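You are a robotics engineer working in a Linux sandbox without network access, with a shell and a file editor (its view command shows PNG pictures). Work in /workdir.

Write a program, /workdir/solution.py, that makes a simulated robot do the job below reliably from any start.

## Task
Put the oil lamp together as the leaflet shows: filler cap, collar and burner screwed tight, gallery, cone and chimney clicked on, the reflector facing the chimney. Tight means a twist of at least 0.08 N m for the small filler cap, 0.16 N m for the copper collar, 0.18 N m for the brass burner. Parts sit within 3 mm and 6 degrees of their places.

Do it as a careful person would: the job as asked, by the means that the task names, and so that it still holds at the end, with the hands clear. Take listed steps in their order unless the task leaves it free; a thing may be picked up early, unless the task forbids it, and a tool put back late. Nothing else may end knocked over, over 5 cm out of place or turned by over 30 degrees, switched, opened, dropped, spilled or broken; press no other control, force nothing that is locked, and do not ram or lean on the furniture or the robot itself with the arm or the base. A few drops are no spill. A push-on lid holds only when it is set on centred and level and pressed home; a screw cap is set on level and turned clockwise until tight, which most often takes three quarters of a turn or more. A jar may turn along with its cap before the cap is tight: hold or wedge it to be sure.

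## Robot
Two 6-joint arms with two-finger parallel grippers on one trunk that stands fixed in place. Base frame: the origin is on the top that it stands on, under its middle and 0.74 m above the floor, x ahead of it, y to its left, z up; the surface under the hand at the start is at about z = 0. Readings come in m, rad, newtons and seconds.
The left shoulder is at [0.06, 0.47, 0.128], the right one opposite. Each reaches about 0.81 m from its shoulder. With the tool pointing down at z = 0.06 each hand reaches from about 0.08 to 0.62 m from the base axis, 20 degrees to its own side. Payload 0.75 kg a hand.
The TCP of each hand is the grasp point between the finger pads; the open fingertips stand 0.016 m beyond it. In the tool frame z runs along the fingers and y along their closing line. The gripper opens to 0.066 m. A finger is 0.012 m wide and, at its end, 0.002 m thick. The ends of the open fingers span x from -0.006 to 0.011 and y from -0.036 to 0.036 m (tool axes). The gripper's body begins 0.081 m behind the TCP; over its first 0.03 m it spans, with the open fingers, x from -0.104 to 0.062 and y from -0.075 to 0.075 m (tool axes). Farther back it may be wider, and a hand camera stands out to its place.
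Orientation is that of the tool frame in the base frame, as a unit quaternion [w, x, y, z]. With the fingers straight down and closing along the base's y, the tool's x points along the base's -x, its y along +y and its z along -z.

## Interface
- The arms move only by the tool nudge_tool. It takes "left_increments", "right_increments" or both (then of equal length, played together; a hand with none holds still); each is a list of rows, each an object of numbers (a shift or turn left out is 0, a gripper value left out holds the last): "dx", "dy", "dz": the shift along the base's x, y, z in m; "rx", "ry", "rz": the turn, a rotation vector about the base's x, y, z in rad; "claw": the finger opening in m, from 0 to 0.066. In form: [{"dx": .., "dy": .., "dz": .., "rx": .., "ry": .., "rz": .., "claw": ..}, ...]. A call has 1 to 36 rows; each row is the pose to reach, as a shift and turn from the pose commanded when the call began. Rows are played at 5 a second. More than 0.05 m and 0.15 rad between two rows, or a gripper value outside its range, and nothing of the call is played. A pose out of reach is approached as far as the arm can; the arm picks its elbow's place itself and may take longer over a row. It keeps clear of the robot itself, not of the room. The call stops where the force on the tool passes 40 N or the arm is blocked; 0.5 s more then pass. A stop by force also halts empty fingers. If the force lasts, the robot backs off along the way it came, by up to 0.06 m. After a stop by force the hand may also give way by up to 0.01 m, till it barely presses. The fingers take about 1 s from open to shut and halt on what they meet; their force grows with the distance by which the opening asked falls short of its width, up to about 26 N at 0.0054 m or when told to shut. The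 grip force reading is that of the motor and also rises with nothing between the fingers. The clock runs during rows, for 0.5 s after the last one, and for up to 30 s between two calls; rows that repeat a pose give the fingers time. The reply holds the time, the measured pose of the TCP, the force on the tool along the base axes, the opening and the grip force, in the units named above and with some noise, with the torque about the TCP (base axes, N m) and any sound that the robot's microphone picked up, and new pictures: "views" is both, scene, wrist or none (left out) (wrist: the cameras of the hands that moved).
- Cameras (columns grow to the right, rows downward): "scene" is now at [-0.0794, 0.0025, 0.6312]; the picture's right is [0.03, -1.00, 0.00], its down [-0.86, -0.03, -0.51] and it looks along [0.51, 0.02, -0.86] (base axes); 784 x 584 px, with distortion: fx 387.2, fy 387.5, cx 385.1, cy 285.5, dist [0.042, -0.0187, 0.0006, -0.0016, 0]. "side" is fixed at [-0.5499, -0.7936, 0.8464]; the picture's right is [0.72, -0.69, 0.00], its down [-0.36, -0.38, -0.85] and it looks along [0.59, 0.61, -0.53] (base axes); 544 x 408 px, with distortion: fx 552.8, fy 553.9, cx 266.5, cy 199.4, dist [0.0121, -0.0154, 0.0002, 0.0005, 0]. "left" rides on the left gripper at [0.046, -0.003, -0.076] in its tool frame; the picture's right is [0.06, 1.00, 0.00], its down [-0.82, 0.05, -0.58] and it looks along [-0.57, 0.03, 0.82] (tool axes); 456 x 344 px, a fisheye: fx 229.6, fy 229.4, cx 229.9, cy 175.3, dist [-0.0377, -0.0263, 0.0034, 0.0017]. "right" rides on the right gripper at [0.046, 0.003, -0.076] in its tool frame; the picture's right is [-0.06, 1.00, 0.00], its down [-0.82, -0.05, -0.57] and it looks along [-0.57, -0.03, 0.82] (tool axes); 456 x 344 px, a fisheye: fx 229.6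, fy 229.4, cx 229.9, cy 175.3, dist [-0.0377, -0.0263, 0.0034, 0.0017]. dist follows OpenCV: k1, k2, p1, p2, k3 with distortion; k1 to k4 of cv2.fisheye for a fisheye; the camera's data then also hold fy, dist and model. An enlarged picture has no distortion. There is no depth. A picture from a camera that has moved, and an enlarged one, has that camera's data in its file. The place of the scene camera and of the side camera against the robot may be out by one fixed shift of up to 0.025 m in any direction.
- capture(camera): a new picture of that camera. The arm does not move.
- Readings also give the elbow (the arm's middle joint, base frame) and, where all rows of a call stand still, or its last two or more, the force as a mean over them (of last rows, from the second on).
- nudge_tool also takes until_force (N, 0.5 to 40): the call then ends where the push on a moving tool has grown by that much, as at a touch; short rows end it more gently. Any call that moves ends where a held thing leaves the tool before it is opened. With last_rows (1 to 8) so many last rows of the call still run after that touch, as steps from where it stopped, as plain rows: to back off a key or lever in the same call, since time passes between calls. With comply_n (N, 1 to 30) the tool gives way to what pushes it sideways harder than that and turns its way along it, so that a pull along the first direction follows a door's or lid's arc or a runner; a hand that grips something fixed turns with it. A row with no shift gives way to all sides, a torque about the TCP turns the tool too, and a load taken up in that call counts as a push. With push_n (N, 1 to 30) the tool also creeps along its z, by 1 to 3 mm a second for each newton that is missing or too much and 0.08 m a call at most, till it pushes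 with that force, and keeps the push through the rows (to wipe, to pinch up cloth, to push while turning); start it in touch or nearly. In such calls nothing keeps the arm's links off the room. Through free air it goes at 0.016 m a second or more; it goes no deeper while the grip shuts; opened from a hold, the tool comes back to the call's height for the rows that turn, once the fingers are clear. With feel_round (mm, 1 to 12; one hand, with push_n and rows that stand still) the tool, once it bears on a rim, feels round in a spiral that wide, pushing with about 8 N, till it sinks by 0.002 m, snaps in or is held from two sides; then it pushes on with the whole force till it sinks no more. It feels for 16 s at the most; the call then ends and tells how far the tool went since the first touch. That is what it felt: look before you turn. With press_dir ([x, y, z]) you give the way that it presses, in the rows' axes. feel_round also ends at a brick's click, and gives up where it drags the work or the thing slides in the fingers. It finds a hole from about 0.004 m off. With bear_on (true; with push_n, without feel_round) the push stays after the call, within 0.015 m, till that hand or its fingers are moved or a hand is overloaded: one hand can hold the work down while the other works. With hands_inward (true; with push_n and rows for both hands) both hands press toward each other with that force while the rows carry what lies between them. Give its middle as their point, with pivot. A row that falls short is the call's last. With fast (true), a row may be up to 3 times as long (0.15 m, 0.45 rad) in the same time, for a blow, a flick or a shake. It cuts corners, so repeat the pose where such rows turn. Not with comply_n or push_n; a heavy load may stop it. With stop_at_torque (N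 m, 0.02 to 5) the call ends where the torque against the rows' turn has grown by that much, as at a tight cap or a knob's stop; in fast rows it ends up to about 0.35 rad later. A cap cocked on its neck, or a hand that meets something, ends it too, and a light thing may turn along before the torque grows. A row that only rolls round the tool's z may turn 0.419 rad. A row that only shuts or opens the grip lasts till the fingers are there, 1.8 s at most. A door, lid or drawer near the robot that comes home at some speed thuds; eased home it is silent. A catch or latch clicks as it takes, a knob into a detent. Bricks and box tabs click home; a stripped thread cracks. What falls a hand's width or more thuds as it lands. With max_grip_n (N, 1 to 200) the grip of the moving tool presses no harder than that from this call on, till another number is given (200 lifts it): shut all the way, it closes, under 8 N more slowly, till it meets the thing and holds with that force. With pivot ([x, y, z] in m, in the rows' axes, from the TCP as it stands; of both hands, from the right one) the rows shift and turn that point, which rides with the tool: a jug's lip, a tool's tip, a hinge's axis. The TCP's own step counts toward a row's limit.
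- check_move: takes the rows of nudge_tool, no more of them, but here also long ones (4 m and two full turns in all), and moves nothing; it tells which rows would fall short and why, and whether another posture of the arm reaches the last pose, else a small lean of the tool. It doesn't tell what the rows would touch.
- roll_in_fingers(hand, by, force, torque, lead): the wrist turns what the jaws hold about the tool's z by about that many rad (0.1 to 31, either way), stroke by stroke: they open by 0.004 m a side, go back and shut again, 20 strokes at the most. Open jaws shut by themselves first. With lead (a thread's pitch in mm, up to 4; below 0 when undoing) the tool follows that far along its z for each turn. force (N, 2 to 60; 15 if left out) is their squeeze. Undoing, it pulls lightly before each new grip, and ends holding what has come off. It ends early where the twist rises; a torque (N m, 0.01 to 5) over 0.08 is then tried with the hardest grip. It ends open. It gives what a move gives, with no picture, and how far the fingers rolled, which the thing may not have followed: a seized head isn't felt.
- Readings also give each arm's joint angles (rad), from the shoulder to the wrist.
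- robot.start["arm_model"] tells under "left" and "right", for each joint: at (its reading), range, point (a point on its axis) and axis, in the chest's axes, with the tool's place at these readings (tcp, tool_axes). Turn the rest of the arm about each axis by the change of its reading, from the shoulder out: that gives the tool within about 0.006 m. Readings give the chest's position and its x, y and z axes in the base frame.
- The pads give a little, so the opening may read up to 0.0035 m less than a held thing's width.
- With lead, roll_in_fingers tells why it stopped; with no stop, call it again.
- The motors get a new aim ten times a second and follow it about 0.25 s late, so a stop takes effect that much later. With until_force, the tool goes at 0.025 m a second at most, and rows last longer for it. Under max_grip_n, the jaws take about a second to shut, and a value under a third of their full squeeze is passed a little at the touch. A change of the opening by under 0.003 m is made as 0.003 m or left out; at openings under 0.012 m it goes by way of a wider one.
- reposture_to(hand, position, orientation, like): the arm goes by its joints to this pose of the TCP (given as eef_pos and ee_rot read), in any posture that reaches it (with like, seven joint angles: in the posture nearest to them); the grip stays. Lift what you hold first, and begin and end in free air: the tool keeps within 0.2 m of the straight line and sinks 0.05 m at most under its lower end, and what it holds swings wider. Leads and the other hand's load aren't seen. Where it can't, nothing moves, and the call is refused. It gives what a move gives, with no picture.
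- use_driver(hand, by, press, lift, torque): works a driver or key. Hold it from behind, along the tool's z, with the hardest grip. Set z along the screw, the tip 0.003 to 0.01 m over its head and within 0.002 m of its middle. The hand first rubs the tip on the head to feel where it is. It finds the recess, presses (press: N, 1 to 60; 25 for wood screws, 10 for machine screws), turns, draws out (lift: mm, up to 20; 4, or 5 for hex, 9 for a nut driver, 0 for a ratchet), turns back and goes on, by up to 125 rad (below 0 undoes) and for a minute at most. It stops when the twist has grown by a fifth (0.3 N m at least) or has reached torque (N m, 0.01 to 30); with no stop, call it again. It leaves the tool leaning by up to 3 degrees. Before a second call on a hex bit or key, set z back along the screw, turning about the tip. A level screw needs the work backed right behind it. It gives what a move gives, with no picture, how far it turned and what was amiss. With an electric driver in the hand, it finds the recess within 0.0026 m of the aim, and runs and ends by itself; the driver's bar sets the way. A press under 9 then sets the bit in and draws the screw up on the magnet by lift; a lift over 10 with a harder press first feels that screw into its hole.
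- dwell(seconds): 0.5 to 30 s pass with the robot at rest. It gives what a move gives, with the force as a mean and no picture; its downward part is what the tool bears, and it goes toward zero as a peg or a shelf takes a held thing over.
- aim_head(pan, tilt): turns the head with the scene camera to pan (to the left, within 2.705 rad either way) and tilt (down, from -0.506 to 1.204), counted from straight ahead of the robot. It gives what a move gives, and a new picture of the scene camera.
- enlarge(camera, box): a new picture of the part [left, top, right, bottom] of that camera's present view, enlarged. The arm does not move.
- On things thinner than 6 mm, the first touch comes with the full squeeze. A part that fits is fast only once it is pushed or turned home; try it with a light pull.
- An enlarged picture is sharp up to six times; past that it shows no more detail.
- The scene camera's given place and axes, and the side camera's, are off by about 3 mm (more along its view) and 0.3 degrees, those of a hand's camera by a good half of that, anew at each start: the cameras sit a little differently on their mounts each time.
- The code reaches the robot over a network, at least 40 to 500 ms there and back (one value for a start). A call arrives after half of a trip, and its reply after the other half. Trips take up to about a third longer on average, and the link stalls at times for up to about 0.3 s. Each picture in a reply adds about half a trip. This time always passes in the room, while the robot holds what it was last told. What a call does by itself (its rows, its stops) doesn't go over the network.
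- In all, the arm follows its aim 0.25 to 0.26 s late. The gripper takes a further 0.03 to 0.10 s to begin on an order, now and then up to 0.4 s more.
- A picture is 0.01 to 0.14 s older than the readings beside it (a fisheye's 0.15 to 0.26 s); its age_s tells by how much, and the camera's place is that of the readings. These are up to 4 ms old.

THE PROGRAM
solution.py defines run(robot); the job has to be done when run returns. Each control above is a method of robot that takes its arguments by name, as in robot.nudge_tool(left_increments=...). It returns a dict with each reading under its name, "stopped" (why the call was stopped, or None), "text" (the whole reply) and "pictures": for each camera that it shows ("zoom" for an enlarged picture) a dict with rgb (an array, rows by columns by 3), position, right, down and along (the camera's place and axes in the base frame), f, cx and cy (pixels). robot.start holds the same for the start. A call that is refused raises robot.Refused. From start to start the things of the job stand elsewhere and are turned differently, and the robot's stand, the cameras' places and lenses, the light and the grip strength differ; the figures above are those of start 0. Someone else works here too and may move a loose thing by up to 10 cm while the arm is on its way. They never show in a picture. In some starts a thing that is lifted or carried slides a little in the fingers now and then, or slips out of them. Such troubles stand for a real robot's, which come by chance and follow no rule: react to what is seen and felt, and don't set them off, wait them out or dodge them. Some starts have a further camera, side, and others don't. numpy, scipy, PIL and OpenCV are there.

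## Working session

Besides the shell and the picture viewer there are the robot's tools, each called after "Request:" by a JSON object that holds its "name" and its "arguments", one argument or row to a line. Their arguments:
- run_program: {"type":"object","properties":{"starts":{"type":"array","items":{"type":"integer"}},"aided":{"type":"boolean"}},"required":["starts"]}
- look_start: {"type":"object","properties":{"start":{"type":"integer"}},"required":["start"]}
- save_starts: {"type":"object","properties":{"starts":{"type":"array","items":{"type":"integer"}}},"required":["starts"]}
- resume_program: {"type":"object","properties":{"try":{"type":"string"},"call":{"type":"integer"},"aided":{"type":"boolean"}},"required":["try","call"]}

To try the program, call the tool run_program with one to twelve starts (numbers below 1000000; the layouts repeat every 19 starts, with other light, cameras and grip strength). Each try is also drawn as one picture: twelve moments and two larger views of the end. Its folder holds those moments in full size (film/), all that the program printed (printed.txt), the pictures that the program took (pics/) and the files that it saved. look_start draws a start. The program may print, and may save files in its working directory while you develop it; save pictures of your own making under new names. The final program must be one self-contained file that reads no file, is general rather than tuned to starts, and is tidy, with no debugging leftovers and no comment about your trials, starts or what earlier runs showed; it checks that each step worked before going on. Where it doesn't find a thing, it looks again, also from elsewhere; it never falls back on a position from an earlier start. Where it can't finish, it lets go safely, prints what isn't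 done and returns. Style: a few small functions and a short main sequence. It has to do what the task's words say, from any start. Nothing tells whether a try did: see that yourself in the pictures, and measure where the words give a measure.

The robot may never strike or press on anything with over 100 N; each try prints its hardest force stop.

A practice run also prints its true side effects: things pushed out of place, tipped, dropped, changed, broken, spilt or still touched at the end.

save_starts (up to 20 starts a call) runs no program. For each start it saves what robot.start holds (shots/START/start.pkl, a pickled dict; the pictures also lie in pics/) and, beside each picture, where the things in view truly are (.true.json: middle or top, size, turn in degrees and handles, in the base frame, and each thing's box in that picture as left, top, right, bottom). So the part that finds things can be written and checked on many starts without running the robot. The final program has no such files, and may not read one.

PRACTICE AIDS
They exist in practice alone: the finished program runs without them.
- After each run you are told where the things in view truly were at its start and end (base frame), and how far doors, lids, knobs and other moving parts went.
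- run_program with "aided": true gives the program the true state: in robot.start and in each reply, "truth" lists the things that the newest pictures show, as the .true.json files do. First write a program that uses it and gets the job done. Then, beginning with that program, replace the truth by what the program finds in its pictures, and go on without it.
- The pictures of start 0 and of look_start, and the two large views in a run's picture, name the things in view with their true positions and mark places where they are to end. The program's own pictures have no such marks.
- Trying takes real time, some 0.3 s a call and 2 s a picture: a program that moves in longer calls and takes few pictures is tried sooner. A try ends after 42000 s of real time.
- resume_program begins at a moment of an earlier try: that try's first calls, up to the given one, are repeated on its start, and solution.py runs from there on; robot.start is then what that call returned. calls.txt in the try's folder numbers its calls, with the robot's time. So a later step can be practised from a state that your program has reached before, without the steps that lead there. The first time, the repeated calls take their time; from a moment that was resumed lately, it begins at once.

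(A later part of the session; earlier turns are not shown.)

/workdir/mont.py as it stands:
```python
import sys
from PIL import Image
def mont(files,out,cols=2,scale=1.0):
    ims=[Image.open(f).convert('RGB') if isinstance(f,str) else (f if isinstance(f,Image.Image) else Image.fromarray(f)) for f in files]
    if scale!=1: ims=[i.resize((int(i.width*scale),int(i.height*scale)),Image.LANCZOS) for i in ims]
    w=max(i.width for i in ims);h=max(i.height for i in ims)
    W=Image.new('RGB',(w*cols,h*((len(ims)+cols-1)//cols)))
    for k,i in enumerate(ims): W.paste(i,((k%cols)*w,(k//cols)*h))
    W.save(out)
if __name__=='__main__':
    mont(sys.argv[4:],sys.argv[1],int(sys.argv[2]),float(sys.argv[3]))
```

```bash
cd /workdir; cat runs/039_start0/notes.txt
```

```text
#659 fount [0.79 0.75 0.71 0.71] True [218.08 -23.28   0.65] -74.345
#660 holder [0.74 0.3 ] True [203.57 298.95   0.52] -65.3562
#661 chimney [0.59 0.33] True [ 304.55 -350.44   45.75] -99.1997
#661 missing []
#661 PICK chimney right 65.0
#663 locate chimney 0.708 [ 0.59  1.57 -0.2  -0.71  0.12 -0.4 ]
#664    settle [0.63 1.13 5.38]
#665    settle [ 0.07 -0.04  0.45]
#666 locate chimney 0.6207 [-0.73  0.41  0.74 -0.12  0.02 -0.36]
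#667    settle [-0.41  1.66  1.41]
#668    settle [ 0.58 -0.54 -1.25]
#670 at grasp [-1.56 -3.4  -4.53]
#671 grip chimney 0.0391
#676   lamp right 0.8813 [ 3.55  0.46 -2.6  -0.09 -0.53 -0.39]
#678   lamp left 0.6504 [-0.34  0.23  3.43  0.78 -0.02 -0.87]
#678   part 0.4534 moved [-1.34 -0.05 -1.38  0.22  0.07  0.02] on lamp [  1.31  -2.16 157.5 ] 0.3151
#679    settle [ 0.65 -0.75  1.88]
#680    settle [-0.86  1.1  -0.85]
#681    settle [-0.1   0.02  2.28]
#683   lamp right 0.8817 [ 0.27 -0.2   1.56 -0.04 -0.67 -0.29]
#685   lamp left 0.6327 [-0.87  0.02  1.67  0.75  0.63 -0.4 ]
#685   part 0.6125 moved [-2.03  0.17 -0.08  0.23  0.62 -0.  ] on lamp [ -0.42  -0.6  131.11] 1.3931
#686    lower 122.8047 [ -0.49  -0.46 124.06] [1.1 2.2 0.6]
#687    lower 114.5 [ -0.75   0.19 118.02] [1.2 0.7 1.7]
#688    settle [ 1.1  -0.87 -0.7 ]
#689    settle [-2.41 -0.08 -2.12]
#690    settle [-1.11  1.58  1.85]
#691    settle [ 1.76 -0.83 -0.68]
#693   lamp right 0.9066 [-0.54  0.04 -0.62  0.19  0.44  0.33]
#695   lamp left 0.6282 [-0.65 -0.91  1.7   0.38  0.18 -0.26]
#695   part 0.7 moved [ 1.18 -0.02 -0.9   0.27 -0.65 -0.05] on lamp [ -1.33  -0.54 109.9 ] 1.0771
#696    settle [ 0.34 -0.2  -1.81]
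#697    settle [ 0.34  0.31 -0.4 ]
#699   lamp right 0.9277 [-0.17 -0.09 -0.37 -0.14  0.03 -0.02]
#701   lamp left 0.6164 [-0.23 -0.59  2.16  0.51  0.11 -0.22]
#701   part 0.6822 moved [ 0.02  0.06 -0.25  0.02 -0.06 -0.05] on lamp [  0.37  -0.31 110.02] 0.0309
#702    lower 101.7581 [  0.44  -0.35 103.21] [0.1 0.5 0.2]
#703    lower 93.5 [ 0.64 -0.01 95.35] [0.9 0.3 2.9]
#705   lamp right 0.947 [ 0.51 -0.2   0.85 -0.03 -0.31 -0.15]
#707   lamp left 0.6147 [-1.01 -0.64  1.18  0.55  0.47 -0.08]
#707   part 0.6103 moved [-0.09 -0.35  0.77 -0.19  0.2  -0.04] on lamp [ 0.81 -0.14 95.28] 0.5253
#711    T chimney [0.211, -0.021, 0.171] -11.0 0 
#711    T fount [0.215, -0.02, 0.033] -75.0 0 
#713 press slant 0.0
#715 locate chimney 0.6914 [ 0.58 -0.83 -0.73 -0.82 -0.21  0.06]
#716    settle [-0.62 -1.37  2.  ]
#717    settle [-0.74  1.65  0.89]
#718    settle [ 0.7   0.08 -0.85]
#719    settle [ 0.13 -0.87 -1.24]
#720 locate chimney 0.6855 [ 0.49  0.36  0.1   0.16 -0.03  0.02]
#721    settle [1.69 0.16 0.7 ]
#722    settle [-0.73 -0.91 -0.41]
#723    settle [-0.85  1.05  0.9 ]
#724    settle [ 0.85 -0.49 -5.16]
#725 touch p [219.51 -22.16 213.3 ] F [3.  7.  6.6] M [-0.12  0.07  0.03] op 0.0506 q6 -0.091
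#726 10 p [220.33 -19.08 212.62] F [1.01 3.33 7.57] M [-0.17  0.02  0.01] op 0.0509 q6 -0.093
#727 15 p [220.43 -18.67 212.13] F [0.23 0.4  8.74] M [ 0.01  0.01 -0.03] op 0.0509 q6 -0.098
#728 20 p [221.54 -18.76 209.7 ] F [ 0.02 -0.11 16.79] M [-0.03  0.03  0.01] op 0.0516 q6 -0.098
#729 !! {'heard': 'snap'}
#729 24 p [220.41 -20.38 206.73] F [-0.11  0.81 27.22] M [-0.21  0.03 -0.03] op 0.0528 q6 -0.098
#731 !! {'stopped': 'stopped in row 5 (right hand): the held thing left the tool; the commanded pose is now the measured one'}
#731 TROUBLE chimney the right hand was stopped: stopped in row 5 (right hand): the held thing left the tool; the commanded pose is now the measured one
#739 fount [0.68 0.62 0.59 0.6 ] True [217.11 -22.75   0.67] -72.9408
#740 holder [0.74 0.3 ] True [203.57 298.95   0.51] -65.3589
#740 missing []
#741 on lamp chimney 0.6218 [-0.22  0.01  0.27  0.02 -0.13 -0.08]
#743 fount [0.67 0.63 0.58 0.58] True [217.1  -22.76   0.67] -72.9795
#744 holder [0.75 0.31] True [203.56 298.95   0.5 ] -65.3468
#744 missing []
#745 on lamp chimney 0.6173 [-0.26  0.01  0.46  0.03 -0.17 -0.08]
#746    T chimney [0.21, -0.021, 0.17] -9.0 0 
#746    T fount [0.214, -0.02, 0.033] -74.0 0 
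#746 CKPT chimney
#746 PICK reflector left 42.0
#748 locate reflector 0.92 [-0.14 -3.66  2.17 -0.03  0.37  0.64]
#749    settle [0.82 0.15 3.71]
#750    settle [0.87 0.2  2.42]
#751 locate reflector 0.9286 [ 0.57  0.09  0.01  0.08 -0.06  0.11]
#752    settle [-0.12 -0.51 -0.39]
#753 at grasp [-0.24  0.12 -0.81]
#754 grip reflector 0.0151
#759   lamp left 0.6873 [ 1.7  -0.56  0.17  0.43 -0.53 -0.81]
#761   lamp right 0.6461 [-1.2  -0.88 -0.65 -0.5  -0.01  0.08]
#761   part 0.8153 moved [ 2.48  1.28 -0.9   1.22 -0.48 -0.45] on lamp [-2.92  1.09 75.47] 0.8626
#762    settle [-0.37  0.74 -3.13]
#763    settle [-0.41 -1.66 -0.56]
#764    settle [ 0.25  0.66 -0.04]
#766   lamp left 0.7292 [ 0.01 -0.08  0.21 -0.09  0.03  0.03]
#768   lamp right 0.6301 [-1.24 -0.8  -0.8  -0.41 -0.02  0.06]
#768   part 0.7906 moved [-0.05 -0.16  0.1  -0.23 -0.12  0.09] on lamp [ 0.73 -0.55 54.61] 0.2325
#769    lower 54.6 [ 0.49 -0.84 53.58] [-3.2  3.  -0.1]
#770    settle [-0.07 -0.83  0.17]
#771    settle [-0.25  0.76 -0.62]
#772    settle [0.42 0.26 0.4 ]
#774   lamp left 0.7783 [ 0.25 -0.33 -0.1  -0.01 -0.1  -0.01]
#776   lamp right 0.6257 [-1.33 -0.68 -0.66 -0.46  0.05  0.04]
#776   part 0.8 moved [-0.06 -0.11  0.08 -0.13 -0.06 -0.05] on lamp [-0.14 -0.63 49.27] 0.1197
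#777    lower 37.6994 [-0.17 -0.47 38.35] [ 1.2 -0.5  0.4]
#778    lower 26.1329 [-0.3  -0.93 27.42] [ 0.5 -0.8  0.4]
#779    lower 14.5665 [ 0.06 -0.18 14.07] [-2.6  2.8  2.3]
#780    lower 3.0 [ 0.6   0.03 13.93] [ 1.1  2.1 14.3]
#782   lamp left 0.7817 [ 0.11  0.23  0.69 -0.03  0.31 -0.07]
#784   lamp right 0.7213 [-1.88 -0.31 -1.7  -0.28 -0.33  0.07]
#784   part 0.7137 moved [ 0.7  -0.77  2.03 -1.1  -0.57 -0.45] on lamp [ 1.62  0.24 15.65] 1.4206
#785    settle [ 0.03 -1.    1.88]
#786    settle [1.32 1.18 0.03]
#787    settle [-0.98  0.96 -2.  ]
#788    settle [ 0.87  0.46 -1.58]
#790   lamp left 0.7114 [-0.34  0.01 -0.46 -0.06 -0.17 -0.03]
#792   lamp right 0.6278 [-1.33 -0.63 -1.05 -0.37 -0.07  0.07]
#792   part 0.7988 moved [-0.6   1.1  -1.81  1.35  0.53  0.52] on lamp [-0.85 -0.77 54.65] 1.4841
#793    lower 54.6 [-0.82 -0.8  54.16] [-2.5  1.9  0.2]
#794    settle [ 1.06 -0.23  2.55]
#795    settle [-2.19 -0.94 -1.64]
#796    settle [-0.27  0.81 -0.41]
#797    settle [-1.02 -0.03 -0.56]
#799   lamp left 0.7506 [ 0.32 -0.31 -0.07  0.   -0.14  0.06]
#801   lamp right 0.6201 [-1.3  -0.96 -0.77 -0.42  0.06 -0.02]
#801   part 0.7826 moved [-0.14 -0.11 -0.15 -0.2  -0.11  0.17] on lamp [ 0.05  0.72 49.91] 0.224
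#802    lower 38.1809 [ 0.03 -0.29 39.3 ] [1.5 1.2 0.7]
#803    lower 26.4539 [ 0.03 -0.11 28.19] [ 0.8 -1.3  0.9]
#804    lower 14.727 [-1.5  -0.84 14.16] [-3.2  2.5  1. ]
#805    lower 3.0 [-0.01 -0.84 13.84] [ 0.1  2.9 10.9]
#807   lamp left 0.8095 [-0.21  0.68  0.48  0.13  0.28 -0.13]
#809   lamp right 0.7133 [-1.75 -0.83 -1.58 -0.33 -0.28  0.23]
#809   part 0.6766 moved [ 0.57 -0.52  1.95 -0.86 -0.31 -0.66] on lamp [ 1.14 -0.49 15.61] 1.1069
#810    settle [ 0.66  1.08 -1.18]
#811    settle [-0.7  -0.51 -0.27]
#813   lamp left 0.7359 [ 0.28 -0.62 -0.58 -0.12 -0.18  0.18]
#815   lamp right 0.6215 [-1.76 -0.74 -0.69 -0.35  0.01  0.07]
#815   part 0.7616 moved [-0.4   0.64 -1.84  0.87  0.32  0.52] on lamp [-1.32  0.65 53.41] 1.1174
#816    lower 54.6 [-0.46 -0.2  55.49] [-5.3  7.1 -1.8]
#817    settle [ 0.96 -0.41  0.16]
#818    settle [ 0.04 -0.77  1.37]
#819    settle [ 0.77  1.07 -0.35]
#820    settle [-0.18 -0.72  1.15]
#822   lamp left 0.7401 [-0.16  0.04  0.12  0.06  0.02 -0.1 ]
#824   lamp right 0.6345 [-1.56 -0.7  -0.93 -0.45 -0.07  0.08]
#824   part 0.7726 moved [-0.13 -0.03  0.01  0.15  0.04 -0.01] on lamp [-0.74  0.36 48.34] 0.3019
#825    settle [-0.22 -0.89  1.  ]
#826    settle [-0.1  -0.77 -0.2 ]
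#827    settle [ 0.96  1.18 -0.19]
#828    settle [ 0.72  0.37 -1.65]
#830   lamp left 0.7663 [-0.25 -0.05 -0.09  0.05  0.06  0.05]
#832   lamp right 0.6206 [-1.27 -0.94 -0.68 -0.51 -0.09  0.07]
#832   part 0.8006 moved [ 0.12 -0.1  -0.62 -0.08  0.06  0.09] on lamp [ 0.3  -0.49 50.79] 0.1824
#833    lower 38.8423 [-0.11 -0.4  40.67] [0.3 0.8 1.2]
#834    lower 26.8949 [ 0.06 -0.41 28.14] [ 0.3 -0.8  1.8]
#835    lower 14.9474 [-0.97 -0.62 13.72] [-4.9  6.2  1.4]
#836    lower 3.0 [ 0.38 -0.5  13.26] [ 1.1  1.3 14.9]
#838   lamp left 0.8174 [ 0.06  0.5   0.3   0.01  0.14 -0.16]
#840   lamp right 0.7366 [-1.79 -0.77 -1.35 -0.34 -0.33  0.18]
#840   part 0.6652 moved [ 0.6  -0.67  2.59 -1.08 -0.64 -0.66] on lamp [ 1.42 -0.33 15.72] 1.4037
#841    settle [-0.19 -0.63  0.77]
#843   lamp left 0.7525 [ 0.   -0.59 -0.25 -0.12 -0.15  0.06]
#845   lamp right 0.6238 [-1.58 -0.45 -0.93 -0.4  -0.06  0.13]
#845   part 0.7492 moved [-0.22  0.21 -1.39  0.55  0.16  0.41] on lamp [-1.15  0.46 52.53] 0.7815
#846    lower 54.6 [-0.76 -0.01 54.68] [-2.2  2.3 -1.5]
#847    settle [-0.63  0.94 -1.12]
#848    settle [-0.19  0.24  0.99]
#850   lamp left 0.7367 [ 0.03 -0.07  0.01  0.1  -0.08  0.05]
#852   lamp right 0.6205 [-1.4  -0.78 -0.82 -0.48 -0.01  0.07]
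#852   part 0.7616 moved [-0.39  0.63 -0.64  0.61  0.34  0.21] on lamp [-0.5  -0.02 47.82] 0.7327
#853    lower 36.6173 [-0.68 -0.14 38.03] [ 0.6 -0.4  0.6]
#854    lower 25.4115 [-0.44 -0.37 24.58] [-1.2  1.7  0.8]
#855    lower 14.2058 [-0.26 -0.5  15.72] [0.3 1.5 1. ]
#856    lower 3.0 [-0.2  -0.48 14.12] [ 2.1  2.8 16. ]
#858   lamp left 0.787 [ 0.24  0.33  0.57 -0.01  0.16 -0.03]
#860   lamp right 0.7191 [-2.14 -0.51 -1.7  -0.31 -0.23  0.06]
#860   part 0.6975 moved [ 0.99 -1.42  1.95 -1.82 -0.78 -0.65] on lamp [ 1.64 -0.29 15.69] 1.4071
#861    settle [ 1.15 -1.14  2.36]
#862    settle [-0.75  0.07 -3.16]
#863    settle [-0.13  0.93  0.25]
#865   lamp left 0.716 [-0.19 -0.21 -0.63 -0.16 -0.12  0.17]
#867   lamp right 0.6151 [-1.39 -0.88 -0.69 -0.39 -0.03  0.07]
#867   part 0.7531 moved [-0.55  0.54 -1.97  1.01  0.39  0.73] on lamp [ 0.49 -0.21 52.93] 0.9033
#868    lower 54.6 [-0.2   0.18 55.7 ] [-4.6  6.2 -1. ]
#869    settle [-0.3   0.23 -0.53]
#871   lamp left 0.7655 [-0.26  0.25  0.13  0.09 -0.05 -0.05]
#873   lamp right 0.5989 [-1.05 -1.33 -0.76 -0.47 -0.01  0.14]
#873   part 0.774 moved [-0.23  0.35 -0.14  0.22  0.09  0.01] on lamp [ 0.08  0.34 49.77] 0.2778
#874    lower 38.0787 [ 0.5   0.33 39.89] [-0.2  0.7 -0.4]
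#875    lower 26.3858 [-0.12  0.34 28.23] [0.4 0.4 1.5]
#876    lower 14.6929 [ 0.03  0.   15.18] [ 0.9 -0.9  1.1]
#877    lower 3.0 [ 0.11  0.09 13.82] [-0.5  6.2 13.9]
#879   lamp left 0.7783 [ 0.38  0.54  0.43  0.11  0.27 -0.05]
#881   lamp right 0.7287 [-2.13 -0.96 -1.6  -0.36 -0.33  0.21]
#881   part 0.7447 moved [ 0.85 -1.2   1.9  -1.39 -0.57 -0.84] on lamp [ 1.8  -0.   15.59] 1.5875
#882    settle [ 0.44 -0.2   1.65]
#884   lamp left 0.7544 [-0.28 -0.78 -0.66 -0.1  -0.23  0.1 ]
#886   lamp right 0.6276 [-1.45 -0.77 -0.66 -0.42 -0.02  0.08]
#886   part 0.7399 moved [-0.42  0.82 -1.47  0.91  0.27  0.8 ] on lamp [-1.6   0.13 51.89] 1.4005
#887    settle [-1.29 -0.01 -1.92]
#888    settle [0.56 0.38 1.64]
#890   lamp left 0.7344 [ 0.06  0.27  0.14  0.   -0.    0.03]
#892   lamp right 0.632 [-1.6  -0.99 -0.8  -0.43  0.    0.11]
#892   part 0.7882 moved [-0.21  0.5  -0.59  0.62  0.32  0.04] on lamp [-0.05 -0.85 52.23] 0.606
#893    lower 54.6 [-0.3  -1.47 55.97] [-5.4  6.9 -2.1]
#894    settle [ 1.11 -0.77  0.8 ]
#895    settle [-0.93  1.24 -1.51]
#896    settle [-1.51  0.76 -2.69]
#897    settle [-0.46 -0.4  -0.05]
#899   lamp left 0.7622 [-0.03 -0.02 -0.2  -0.02 -0.05  0.03]
#901   lamp right 0.62 [-1.46 -1.1  -0.62 -0.45  0.03 -0.  ]
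#901   part 0.7559 moved [ 1.32  0.15 -2.03 -0.06 -1.34  0.48] on lamp [ 0.03  1.91 47.76] 1.3087
#902    settle [-0.41 -0.03  0.05]
#904   lamp left 0.7143 [ 0.27 -0.03  0.03 -0.06 -0.07 -0.05]
#906   lamp right 0.6011 [-1.4  -1.46 -0.54 -0.48  0.07  0.02]
#906   part 0.7508 moved [-0.03 -0.05 -0.77  0.08  0.07 -0.02] on lamp [ 0.03  0.15 48.68] 0.0594
#907    lower 37.2635 [ 0.43  0.   38.12] [ 0.8 -0.9 -0.3]
#908    lower 25.8423 [-0.62 -0.33 24.3 ] [-1.1  1.8 -0.3]
#909    lower 14.4212 [-0.64 -0.42 14.7 ] [ 0.8 -0.8  1.5]
#910    lower 3.0 [ 0.03 -0.59 13.93] [-0.5  2.6 10.4]
#912   lamp left 0.7824 [-0.04  0.35  0.53  0.16  0.27 -0.04]
#914   lamp right 0.723 [-2.29 -0.73 -1.43 -0.35 -0.21  0.14]
#914   part 0.7193 moved [ 0.89 -1.15  2.04 -1.28 -0.57 -0.75] on lamp [ 1.61 -0.16 15.73] 1.7228
#914 TROUBLE reflector the reflector does not go in
#925 fount [0.76 0.74 0.79 0.76] True [217.29 -22.62   0.46] -72.8065
#926 holder [0.63 0.55] True [204.5  299.17   0.31] -64.9245
#926 missing []
#930   lamp left 0.6722 [ 1.51 -0.71  0.64  0.37 -0.38 -0.89]
#932   lamp right 0.6964 [-1.51  1.1  -0.64 -0.32  0.04  0.48]
#932   part 0.7391 moved [ 2.55  2.73  0.82  2.75 -2.32  0.34] on lamp [-2.84  0.44 74.65] 3.3252
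#933    settle [-0.61  0.4   0.28]
#935   lamp left 0.7061 [ 0.25 -0.44 -0.23 -0.13 -0.02 -0.02]
#937   lamp right 0.6623 [-1.49  1.01 -0.14 -0.22  0.04  0.47]
#937   part 0.732 moved [-0.23 -0.06 -1.73  0.09  0.04  0.71] on lamp [ 0.17  0.1  52.84] 0.3676
#938    lower 54.6 [-0.22  0.04 54.63] [-4.4  6.4 -1.8]
#939    settle [ 0.45 -0.36 -0.61]
#940    settle [ 0.92  1.12 -0.48]
#941    settle [0.17 0.1  1.47]
#943   lamp left 0.6987 [ 0.12  0.23  0.12  0.03 -0.1  -0.  ]
#945   lamp right 0.6585 [-1.78  0.96 -0.47 -0.25  0.14  0.69]
#945   part 0.7467 moved [-0.03 -0.12 -2.29 -0.37  0.11 -1.03] on lamp [ 0.35 -0.37 45.59] 0.4417
#946    lower 34.9396 [-0.64 -0.56 33.92] [ 1.1 -1.1  1. ]
#947    lower 24.293 [-0.51 -0.56 24.  ] [0.5 0.3 0.7]
#948    lower 13.6465 [-0.32 -0.4  14.77] [-2.   1.9  2.6]
#949    lower 3.0 [ 0.32 -0.23 14.76] [-0.4  2.4 11.4]
#951   lamp left 0.7878 [ 0.01 -0.02  0.15 -0.05  0.08 -0.19]
#953   lamp right 0.6713 [-1.72  0.81 -0.53 -0.21  0.11  0.7 ]
#953   part 0.7243 moved [-0.47  0.92 -0.12  1.39  0.42  0.42] on lamp [-0.95 -0.46 14.6 ] 1.1979
#954    settle [-0.26 -0.42 -0.09]
#956   lamp left 0.6953 [ 0.09 -0.04 -0.18 -0.02 -0.05  0.25]
#958   lamp right 0.6984 [-1.92  1.04 -0.48 -0.21  0.11  0.41]
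#958   part 0.7079 moved [ 0.55 -0.56 -0.03 -0.94 -0.38 -0.15] on lamp [ 0.64  0.7  54.78] 0.932
#959    lower 54.6 [-0.21 -0.38 52.64] [ 1.6 -2.4  1. ]
#960    settle [ 0.39 -0.09  0.93]
#962   lamp left 0.7086 [-0.3   0.05  0.03 -0.07 -0.   -0.03]
#964   lamp right 0.6712 [-1.65  1.05 -0.54 -0.11  0.08  0.53]
#964   part 0.7273 moved [ 0.01 -0.08 -0.49 -0.01  0.03  0.  ] on lamp [ 0.04 -0.11 48.17] 0.19
#965    lower 36.8788 [-0.87 -0.44 36.4 ] [ 1.1 -1.2  0.8]
#966    lower 25.5859 [-0.77 -0.36 26.27] [ 1.8 -0.7  0.8]
#967    lower 14.2929 [-0.81 -0.8  14.42] [-3.7  4.2  0.6]
#968    lower 3.0 [-0.59 -0.76 14.14] [ 0.7  1.9 14.1]
#970   lamp left 0.7624 [-0.18  0.4   0.23  0.14  0.14 -0.14]
#972   lamp right 0.6806 [-1.49  0.45 -0.69 -0.25  0.05  0.81]
#972   part 0.7407 moved [-0.6   1.    0.61  1.25  0.38  0.15] on lamp [-1.51 -1.02 14.63] 1.4544
#973    settle [ 0.28 -0.33 -1.56]
#975   lamp left 0.6931 [ 0.37 -0.09 -0.49 -0.   -0.17  0.15]
#977   lamp right 0.7034 [-1.97  0.82 -0.23 -0.21  0.13  0.47]
< truncated lines 261-262 >
....3 -0.9]
#979    settle [0.22 0.46 0.64]
#981   lamp left 0.6867 [-0.09 -0.52  0.18 -0.09  0.03 -0.01]
#983   lamp right 0.6604 [-1.78  1.14 -0.42 -0.17  0.09  0.56]
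#983   part 0.6677 moved [-0.07 -0.25 -0.25 -0.19  0.03 -0.46] on lamp [ 0.18 -0.3  48.6 ] 0.209
#984    lower 37.1985 [-1.74 -0.68 34.76] [ 1.7 -0.8 -0.2]
#985    lower 25.799 [-1.43 -0.61 24.72] [ 0.9 -1.2  0.7]
#986    lower 14.3995 [-1.22 -0.4  14.62] [0.5 0.9 1.2]
#987    lower 3.0 [ 0.3  -0.5  14.57] [ 1.8  2.2 12.8]
#989   lamp left 0.7914 [-0.01  0.46  0.17  0.12  0.03 -0.06]
#991   lamp right 0.7095 [-1.86  0.68 -0.6  -0.3   0.16  0.77]
#991   part 0.7878 moved [-0.77  1.34  0.21  1.51  0.47  0.36] on lamp [-0.86 -0.98 14.6 ] 1.4332
#992    settle [-0.49 -0.25 -0.36]
#994   lamp left 0.6931 [-0.16 -0.36 -0.11 -0.11 -0.01  0.06]
#996   lamp right 0.7177 [-1.68  0.83 -0.28 -0.16  0.14  0.58]
#996   part 0.734 moved [ 0.77 -0.82 -0.09 -1.08 -0.49 -0.16] on lamp [ 0.78  1.29 55.  ] 1.3265
#997    settle [-0.13 -1.03  0.36]
#999   lamp left 0.7043 [-0.03  0.32 -0.14  0.05  0.02  0.07]
#1001   lamp right 0.7124 [-1.71  0.54 -0.15 -0.2   0.15  0.7 ]
#1001   part 0.7319 moved [ 0.05 -0.19 -0.12 -0.13 -0.12 -0.08] on lamp [-0.4   0.34 54.27] 0.0994
#1002    lower 54.6 [ 1.36  0.77 59.39] [-1.8  2.7 -2.3]
#1003    settle [0.67 0.75 2.81]
#1004    settle [-0.73 -0.94 -2.73]
#1005    settle [ 0.87 -0.06 -1.04]
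#1006    settle [-0.69  0.7   0.08]
#1008   lamp left 0.714 [ 0.08 -0.08  0.21 -0.06 -0.09 -0.1 ]
#1010   lamp right 0.6946 [-1.89  0.93 -0.66 -0.15  0.16  0.64]
#1010   part 0.7073 moved [ 0.02 -0.27 -0.1  -0.17  0.12 -0.12] on lamp [ 0.97  0.42 49.13] 0.1782
#1011    settle [-0.04 -0.95 -0.31]
#1012    settle [ 0.15  1.2  -0.55]
#1013    settle [0.21 0.15 4.51]
#1014    settle [-0.78  0.5  -0.22]
#1016   lamp left 0.7045 [ 0.01  0.02 -0.12  0.09  0.07  0.19]
#1018   lamp right 0.6802 [-1.86  0.72 -0.45 -0.26  0.09  0.39]
#1018   part 0.676 moved [ 0.05 -0.07 -0.04 -0.08 -0.1   0.3 ] on lamp [ 0.94  0.58 49.95] 0.2262
#1019    settle [ 0.46 -0.82 -0.07]
#1020    settle [-0.25  0.14 -3.07]
#1021    settle [ 0.5  -0.37  1.63]
#1022    settle [0.43 1.53 2.34]
#1024   lamp left 0.7067 [ 0.2  -0.44  0.06 -0.07 -0.03 -0.16]
#1026   lamp right 0.6965 [-2.08  1.2  -0.42 -0.15  0.12  0.57]
#1026   part 0.6811 moved [ 0.15 -0.17 -0.24 -0.12 -0.19  0.13] on lamp [ 0.93 -0.83 46.97] 0.3002
#1027    lower 35.9765 [-0.23 -0.83 34.55] [ 1.3 -2.1  0.5]
#1028    lower 24.9843 [ 0.08 -0.01 26.45] [-1.   0.5  1.2]
#1029    lower 13.9922 [-0.39 -0.28 15.37] [ 0.1 -0.6  1.2]
#1030    lower 3.0 [-0.08 -0.26 14.01] [ 2.2  1.8 15.5]
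#1032   lamp left 0.7908 [-0.21  0.76  0.16  0.11  0.11 -0.07]
#1034   lamp right 0.6704 [-2.02  0.31 -0.68 -0.31  0.12  0.89]
#1034   part 0.752 moved [-0.76  0.88  0.71  1.07  0.56 -0.24] on lamp [-0.48 -0.76 14.64] 1.5352
#1035    settle [ 0.42  1.08 -1.68]
#1036    settle [-0.97 -1.41 -0.59]
#1037    settle [-0.57 -0.95  2.12]
#1038    settle [ 0.35 -0.16 -0.88]
#1040   lamp left 0.6843 [ 0.17 -0.44 -0.23 -0.1  -0.14  0.07]
#1042   lamp right 0.709 [-2.06  0.6  -0.27 -0.17  0.18  0.44]
#1042   part 0.7532 moved [ 0.82 -0.64 -0.16 -1.   -0.5   0.2 ] on lamp [ 0.34  0.39 55.41] 1.0069
#1043    lower 54.6 [ 0.32 -0.94 54.6 ] [-0.3 -1.2  0.8]
#1044    settle [-0.32 -1.17  0.62]
#1045    settle [-1.14  0.73 -1.56]
#1046    settle [1.56 0.1  0.56]
#1047    settle [ 0.48 -0.29  3.57]
#1049   lamp left 0.7154 [-0.18  0.11  0.06  0.04  0.01  0.05]
#1051   lamp right 0.6704 [-1.92  0.55 -0.38 -0.22  0.17  0.46]
#1051   part 0.729 moved [-0.02 -0.41  0.09 -0.5  -0.09 -0.43] on lamp [ 0.17 -0.4  46.06] 0.5348
#1052    lower 35.2985 [ 0.32 -0.42 37.06] [ 0.5 -0.3  0.9]
#1053    lower 24.5323 [ 0.4   0.5  26.68] [ 0.6 -0.3  1.1]
#1054    lower 13.7662 [ 0.45  0.35 15.75] [ 0.5 -0.9  1.3]
#1055    lower 3.0 [ 1.11  0.41 14.64] [ 0.5  2.  12.5]
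#1057   lamp left 0.7634 [ 0.28  0.07  0.2   0.02  0.04 -0.16]
#1059   lamp right 0.6778 [-2.25  0.32 -0.62 -0.28  0.18  0.77]
#1059   part 0.7796 moved [-0.52  1.16 -0.04  1.57  0.41  0.29] on lamp [-0.38 -0.07 14.44] 1.213
#1060    settle [-0.12  1.49 -1.72]
#1061    settle [ 0.38 -0.79 -0.67]
#1063   lamp left 0.6855 [-0.01 -0.12 -0.21 -0.1  -0.09  0.03]
#1065   lamp right 0.6887 [-2.32  0.64 -0.44 -0.13  0.2   0.48]
#1065   part 0.7195 moved [ 0.66 -0.22 -0.04 -0.65 -0.34  0.01] on lamp [-0.42  0.53 55.36] 0.6082
#1066    lower 54.6 [-0.14 -0.69 54.07] [ 0.9 -1.4  1.5]
#1067    settle [-0.52  0.23  1.  ]
#1068    settle [ 1.24 -1.39  2.53]
#1069    settle [ 0.25  1.08 -1.47]
#1070    settle [ 0.07 -0.02  1.1 ]
#1072   lamp left 0.6822 [-0.17  0.12 -0.23  0.1   0.04  0.04]
#1074   lamp right 0.6793 [-2.21  0.3  -0.23 -0.3   0.23  0.71]
#1074   part 0.6935 moved [ 0.   -0.32 -0.43 -0.1  -0.24 -0.06] on lamp [ 0.4  -0.04 48.31] 0.3047
#1075    lower 36.9795 [-0.11 -0.77 37.6 ] [-1.   1.7  0.4]
#1076    lower 25.653 [ 0.25 -0.34 26.63] [-1.4  2.3 -0.2]
#1077    lower 14.3265 [-0.   -0.43 15.37] [ 1.2 -0.9  1.9]
#1078    lower 3.0 [ 0.97 -0.55 14.18] [ 0.6  2.3 12.2]
#1080   lamp left 0.8029 [-0.09  0.1   0.39  0.03  0.08 -0.12]
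#1082   lamp right 0.6742 [-2.13  0.35 -0.75 -0.33  0.14  0.71]
#1082   part 0.756 moved [-0.89  1.33  0.74  1.31  0.73 -0.03] on lamp [-0.61 -0.99 14.62] 1.1859
#1082 TROUBLE reflector the reflector does not go in
#1093 fount [0.75 0.74 0.76 0.75] True [217.31 -22.68   0.48] -72.97
#1094 holder [0.62 0.53] True [204.49 299.17   0.32] -64.9331
#1094 missing []
#1098   lamp left 0.6689 [ 1.93 -0.72  0.52  0.34 -0.5  -0.72]
#1100   lamp right 0.5898 [-0.76 -1.28  0.58 -0.64  0.13 -0.18]
#1100   part 0.5185 moved [ 1.71 -1.37 -1.39 -1.58 -0.45 -5.91] on lamp [-1.19  1.58 74.84] 1.7528
#1101    settle [-1.54 -1.1   1.6 ]
#1102    settle [ 1.11  1.56 -3.3 ]
#1103    settle [ 1.33 -0.2  -0.46]
#1104    settle [ 0.28 -0.02 -0.77]
#1106   lamp left 0.6624 [-0.25  0.14 -0.39  0.06  0.02 -0.03]
#1108   lamp right 0.5788 [-0.61 -1.37  0.96 -0.71  0.11 -0.27]
#1108   part 0.4984 moved [ 2.35  0.73  0.19  0.43 -2.02  2.04] on lamp [-0.03  2.4  55.94] 2.1458
#1109    settle [-1.5   0.16 -0.39]
#1110    settle [-0.81  0.48  2.08]
#1111    settle [ 0.98 -0.4  -0.96]
#1112    settle [0.43 0.47 0.85]
#1114   lamp left 0.6748 [ 0.24 -0.22  0.49 -0.22 -0.08 -0.09]
#1116   lamp right 0.5685 [-0.92 -1.19  0.44 -0.5   0.19 -0.03]
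#1116   part 0.7422 moved [ 1.64  0.44  0.4   0.56 -2.43  4.37] on lamp [ 0.2   0.99 53.64] 2.6726
#1117    settle [ 0.63  0.03 -1.72]
#1119   lamp left 0.7036 [ 0.31  0.04  0.22 -0.04  0.08  0.04]
#1121   lamp right 0.5823 [-1.2  -1.64  0.48 -0.47  0.18  0.  ]
#1121   part 0.7643 moved [ 0.55 -0.63  0.09 -0.66 -0.35 -0.26] on lamp [ 0.63 -0.64 56.3 ] 0.9969
#1122    lower 54.6 [-0.74 -1.59 52.13] [ 1.1 -2.   0.2]
#1123    settle [-0.96 -0.29  0.27]
#1124    settle [ 2.    0.28 -0.11]
#1125    settle [-1.1   0.71 -1.28]
#1126    settle [-0.52 -0.81  0.38]
#1128   lamp left 0.6746 [ 0.06 -0.05 -0.44  0.12 -0.02 -0.1 ]
#1130   lamp right 0.583 [-1.32 -1.21  0.66 -0.49  0.1   0.04]
#1130   part 0.7406 moved [-0.32  0.08 -0.    0.12  0.21 -0.03] on lamp [-1.09  0.44 49.59] 0.3264
#1131    settle [0.02 0.04 0.23]
#1133   lamp left 0.6952 [-0.27 -0.03  0.19 -0.03 -0.02 -0.03]
#1135   lamp right 0.5679 [-1.29 -0.92  0.4  -0.45  0.15  0.14]
#1135   part 0.7774 moved [-0.19  0.44 -0.11  0.51  0.25  0.02] on lamp [-0.4   0.18 49.04] 0.6905
#1136    lower 37.5335 [-0.82 -0.02 36.88] [ 1.2 -1.5  0.8]
#1137    lower 26.0223 [-0.84 -0.26 26.51] [-0.8  1.6  1. ]
#1138    lower 14.5112 [-0.02 -0.3  14.58] [-1.3  0.3 -0.5]
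#1139    lower 3.0 [-0.12 -0.18 13.7 ] [ 2.7  1.2 14.9]
#1141   lamp left 0.7855 [ 0.06  0.4  -0.03  0.04  0.07 -0.05]
#1143   lamp right 0.7536 [-2.29  0.04 -0.11 -0.29  0.02  0.32]
#1143   part 0.8056 moved [ 0.51 -0.87  1.73 -1.03 -0.38 -0.42] on lamp [ 1.14 -0.1  15.54] 1.0925
#1144    settle [-0.08  0.09 -0.25]
#1146   lamp left 0.6806 [-0.13 -0.32 -0.02 -0.05 -0.    0.14]
#1148   lamp right 0.587 [-1.45 -0.82  0.39 -0.47  0.15 -0.02]
#1148   part 0.7437 moved [-0.03  0.59 -1.4   0.69  0.06  0.55] on lamp [-0.51  0.39 53.48] 0.8305
#1149    lower 54.6 [ 0.87  0.21 52.86] [-2.4  3.3 -1.5]
#1150    settle [-0.28 -0.27  1.99]
#1151    settle [-0.18  0.3  -1.66]
#1152    settle [ 0.42 -0.95 -1.49]
#1153    settle [ 0.53 -0.1   2.71]
#1155   lamp left 0.692 [-0.12 -0.57  0.02  0.04  0.07 -0.08]
#1157   lamp right 0.5643 [-0.27 -1.83  0.81 -0.59  0.02 -0.09]
#1157   part 0.7944 moved [-0.3  -0.26 -0.88 -0.21 -0.07  0.15] on lamp [-0.73 -0.63 46.06] 0.128
#1158    settle [ 1.25 -0.17 -1.12]
#1159    settle [-1.56 -0.66  1.07]
#1160    settle [-0.1   0.35 -0.35]
#1162   lamp left 0.6903 [ 0.23  0.43 -0.   -0.01 -0.11 -0.06]
#1164   lamp right 0.5568 [-1.11 -1.25  0.44 -0.51  0.06 -0.06]
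#1164   part 0.7697 moved [0.   0.32 0.62 0.24 0.16 0.09] on lamp [ 0.36 -0.17 50.44] 0.2955
#1165    lower 38.5832 [ 0.13 -0.65 38.36] [-0.4  1.8  1.2]
#1166    lower 26.7221 [ 0.09 -0.51 27.87] [ 0.2 -0.6  0.9]
#1167    lower 14.8611 [-0.11 -0.38 14.15] [-4.3  4.6  1.7]
#1168    lower 3.0 [-0.08 -0.1  13.75] [-1.8  6.  12. ]
#1170   lamp left 0.8019 [ 0.18  0.41 -0.06  0.1   0.09 -0.01]
#1172   lamp right 0.7277 [-2.58  0.01 -0.07 -0.36  0.01  0.59]
#1172   part 0.7773 moved [ 0.35 -0.48  1.84 -0.69 -0.26 -0.97] on lamp [ 0.77 -0.18 15.73] 0.6756
#1173    settle [0.19 0.19 1.09]
#1175   lamp left 0.6542 [-0.08 -0.54  0.31 -0.14  0.01  0.11]
#1177   lamp right 0.5863 [-1.23 -1.4   0.4  -0.53  0.08  0.01]
#1177   part 0.7611 moved [-0.14  0.38 -1.89  0.6   0.06  0.83] on lamp [-0.5  -0.1  51.37] 1.0362
#1178    lower 54.6 [-1.61 -0.19 51.12] [ 3.8 -3.8  0.7]
#1179    settle [-1.22 -1.3  -0.33]
#1180    settle [1.23 1.65 0.61]
#1181    settle [-0.33  2.19 -0.02]
#1182    settle [ 0.48 -0.41 -1.95]
#1184   lamp left 0.6538 [-0.18  0.14 -0.27  0.09 -0.04  0.01]
#1186   lamp right 0.5677 [-1.44 -0.72  0.26 -0.53  0.04 -0.17]
#1186   part 0.7756 moved [-0.08  0.39  0.09  0.39  0.29  0.17] on lamp [-0.8  -0.11 51.83] 0.2143
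#1187    settle [ 0.23 -0.66  1.41]
#1188    settle [ 0.39 -0.24 -2.18]
#1189    settle [-0.92  0.12 -0.45]
#1190    settle [-0.03 -1.36  3.05]
#1192   lamp left 0.703 [ 0.05 -0.27 -0.04 -0.03 -0.03 -0.05]
#1194   lamp right 0.5402 [-0.17 -2.29  0.8  -0.62 -0.01 -0.41]
#1194   part 0.7885 moved [-0.31 -0.99 -0.9  -0.66 -0.36  0.33] on lamp [-0.73 -0.14 45.66] 0.2186
#1195    lower 34.9944 [ 0.68 -0.62 36.29] [ 1.4 -0.8  0.4]
#1196    lower 24.3296 [ 0.62 -0.61 26.44] [ 0.9 -0.8  0.4]
#1197    lower 13.6648 [ 0.67 -0.66 16.15] [ 0.9 -2.   1.4]
#1198    lower 3.0 [ 0.67 -0.66 13.07] [ 5.1 -2.1 14.4]
#1200   lamp left 0.7981 [-0.12  0.62  0.03  0.05 -0.01 -0.09]
#1202   lamp right 0.738 [-2.24 -0.02 -0.13 -0.33  0.04  0.34]
#1202   part 0.7703 moved [ 0.18  1.13  1.74  0.66  0.51 -0.96] on lamp [ 0.13 -0.21 14.74] 0.9739
#1203    settle [1.24 0.72 0.61]
#1204    settle [-1.35  0.11 -0.56]
#1205    settle [-0.22  0.14 -1.46]
#1207   lamp left 0.654 [ 0.21  0.1  -0.08 -0.02  0.02  0.08]
#1209   lamp right 0.5807 [-1.73 -1.38  0.48 -0.55  0.15  0.03]
#1209   part 0.7714 moved [ 0.47 -0.29 -0.73 -0.18 -0.45  0.3 ] on lamp [ 0.76  0.3  55.44] 0.6753
#1210    lower 54.6 [-1.19 -0.67 51.24] [ 2.9 -2.9 -0.1]
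#1211    settle [ 0.91 -0.4  -0.18]
#1212    settle [-1.59 -0.16 -1.43]
#1213    settle [ 1.37  0.76 -1.23]
#1214    settle [ 1.15 -1.22  3.74]
#1216   lamp left 0.6704 [-0.09 -0.63  0.04 -0.    0.02 -0.04]
#1218   lamp right 0.5714 [-0.86 -1.94  0.74 -0.62  0.06 -0.04]
#1218   part 0.8125 moved [-0.07 -0.42 -0.44 -0.38 -0.13  0.24] on lamp [-1.72 -0.73 45.4 ] 0.3896
#1219    settle [-0.05  0.25 -1.18]
#1221   lamp left 0.6708 [-0.12  0.14 -0.   -0.04 -0.    0.04]
#1223   lamp right 0.5921 [-1.05 -1.77  0.72 -0.6   0.11 -0.01]
#1223   part 0.7789 moved [-0.11  0.33  0.28  0.13  0.02 -0.01] on lamp [ 0.17  0.04 51.07] 0.1464
#1224    lower 39.0531 [ 0.54  0.16 39.5 ] [ 0.  -0.4  0.8]
#1225    lower 27.0354 [ 0.34 -0.43 27.02] [ 0.9 -1.   0.1]
#1226    lower 15.0177 [ 0.29 -0.3  15.66] [ 0.9 -0.2  1. ]
#1227    lower 3.0 [ 0.62 -0.06 13.89] [ 2.6 -0.5 14.9]
#1229   lamp left 0.8063 [ 0.29  0.17  0.02  0.02  0.01 -0.05]
#1231   lamp right 0.7572 [-2.63  0.06 -0.1  -0.29  0.03  0.33]
#1231   part 0.7907 moved [ 0.35 -0.51  1.74 -0.57 -0.1  -0.72] on lamp [ 1.22 -0.19 15.61] 1.1458
#1232    settle [-0.98 -1.29  1.87]
#1233    settle [ 0.13  1.55 -0.88]
#1234    settle [ 0.87 -0.79  2.1 ]
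#1235    settle [-0.17  1.75 -2.22]
#1237   lamp left 0.6887 [ 0.   -0.34  0.14 -0.04 -0.02  0.14]
#1239   lamp right 0.5609 [-1.39 -1.49  0.44 -0.57  0.07 -0.23]
#1239   part 0.8074 moved [-0.02  0.44 -1.69  0.56  0.03  0.87] on lamp [ 1.18 -0.11 54.98] 0.4343
#1240    lower 54.6 [ 1.14 -0.19 55.01] [ 0.4 -0.3 -0.1]
#1241    settle [-0.37 -0.29 -0.3 ]
#1243   lamp left 0.6812 [ 0.05 -0.03 -0.06 -0.   -0.07 -0.13]
#1245   lamp right 0.5468 [-1.26 -1.51  0.4  -0.53  0.08 -0.19]
#1245   part 0.7833 moved [-0.24 -0.06 -0.04 -0.05  0.09 -0.08] on lamp [-0.38  0.21 49.83] 0.0938
#1246    lower 38.1253 [ 0.6  -0.52 38.94] [ 1.6 -1.4  0.5]
#1247    lower 26.4169 [ 0.35 -0.31 28.47] [0.8 0.7 1.3]
#1248    lower 14.7084 [ 0.59 -0.57 16.1 ] [ 0.5 -0.6  1. ]
#1249    lower 3.0 [ 0.61 -0.47 14.06] [ 0.6  2.8 11.7]
#1251   lamp left 0.815 [ 0.03  0.25  0.43  0.    0.15 -0.05]
#1253   lamp right 0.7047 [-2.65 -0.01 -0.56 -0.24 -0.02  0.29]
#1253   part 0.7991 moved [ 0.38 -0.55  1.77 -0.66 -0.23 -0.62] on lamp [ 1.4  -0.38 15.58] 1.2307
#1254    settle [-0.07  0.66  0.74]
#1256   lamp left 0.6661 [ 0.05 -0.39 -0.42 -0.05 -0.1   0.  ]
#1258   lamp right 0.6026 [-1.45 -1.49  0.53 -0.53  0.13 -0.06]
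#1258   part 0.7841 moved [-0.32  0.54 -2.57  0.57  0.04  0.6 ] on lamp [-0.25 -0.15 51.6 ] 0.5841
#1259    lower 54.6 [-0.85 -1.18 54.13] [ 1.7 -1.2 -0.2]
#1260    settle [ 0.95 -0.28 -1.92]
#1261    settle [-1.52 -0.04  0.5 ]
#1262    settle [-0.65 -0.52  0.09]
#1263    settle [-0.17 -0.95  1.9 ]
#1265   lamp left 0.6889 [-0.11 -0.06 -0.04  0.06  0.01 -0.  ]
#1267   lamp right 0.5248 [-0.85 -2.18  0.72 -0.64  0.09 -0.12]
#1267   part 0.8185 moved [-0.06 -0.12  0.24  0.09  0.06  0.1 ] on lamp [-0.84  0.45 47.97] 0.2585
#1268    settle [-0.3  -0.17  0.01]
#1270   lamp left 0.6751 [-0.24  0.32  0.06  0.02 -0.    0.04]
#1272   lamp right 0.5472 [-1.52 -1.28  0.33 -0.54  0.12  0.04]
#1272   part 0.7722 moved [-0.09  0.71  0.56  0.51  0.24 -0.08] on lamp [-0.39  0.6  50.08] 0.3403
#1273    lower 38.3077 [-0.04  0.01 40.29] [-0.5  1.   0.5]
#1274    lower 26.5385 [-0.58 -0.66 26.86] [ 0.7 -1.6  0.6]
#1275    lower 14.7692 [ 0.13 -0.89 14.94] [ 1.5 -0.2 -0.1]
#1276    lower 3.0 [-0.17 -1.   13.8 ] [ 2.6  2.7 13.7]
#1278   lamp left 0.815 [-0.02  0.44  0.05  0.03  0.1  -0.17]
#1280   lamp right 0.7447 [-2.51 -0.27 -0.27 -0.35 -0.02  0.39]
#1280   part 0.793 moved [ 0.49 -0.79  1.83 -0.89 -0.35 -0.55] on lamp [ 0.92 -0.86 15.7 ] 0.9291
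#1280 TROUBLE reflector the reflector does not go in
```

```bash
cd /workdir; ls runs/039_start0/k*watch* | sed -n '8,10p'; python mont.py /tmp/m.png 1 0.9 runs/039_start0/k784_watch.jpg runs/039_start0/k707_watch.jpg; ls *.png *.jpg 2>/dev/null | head -30; ls runs/006_start0/pics | head -40
```

```text
runs/039_start0/k1059_watch.jpg
runs/039_start0/k1065_watch.jpg
runs/039_start0/k1074_watch.jpg
000_left.json
000_left.png
000_right.json
000_right.png
000_scene.json
000_scene.png
000_side.json
000_side.png
004_scene.json
004_scene.png
005_zoom.json
005_zoom.png
006_zoom.json
006_zoom.png
007_zoom.json
007_zoom.png
008_zoom.json
008_zoom.png
009_zoom.json
009_zoom.png
010_zoom.json
010_zoom.png
011_zoom.json
011_zoom.png
012_zoom.json
012_zoom.png
013_zoom.json
013_zoom.png
```

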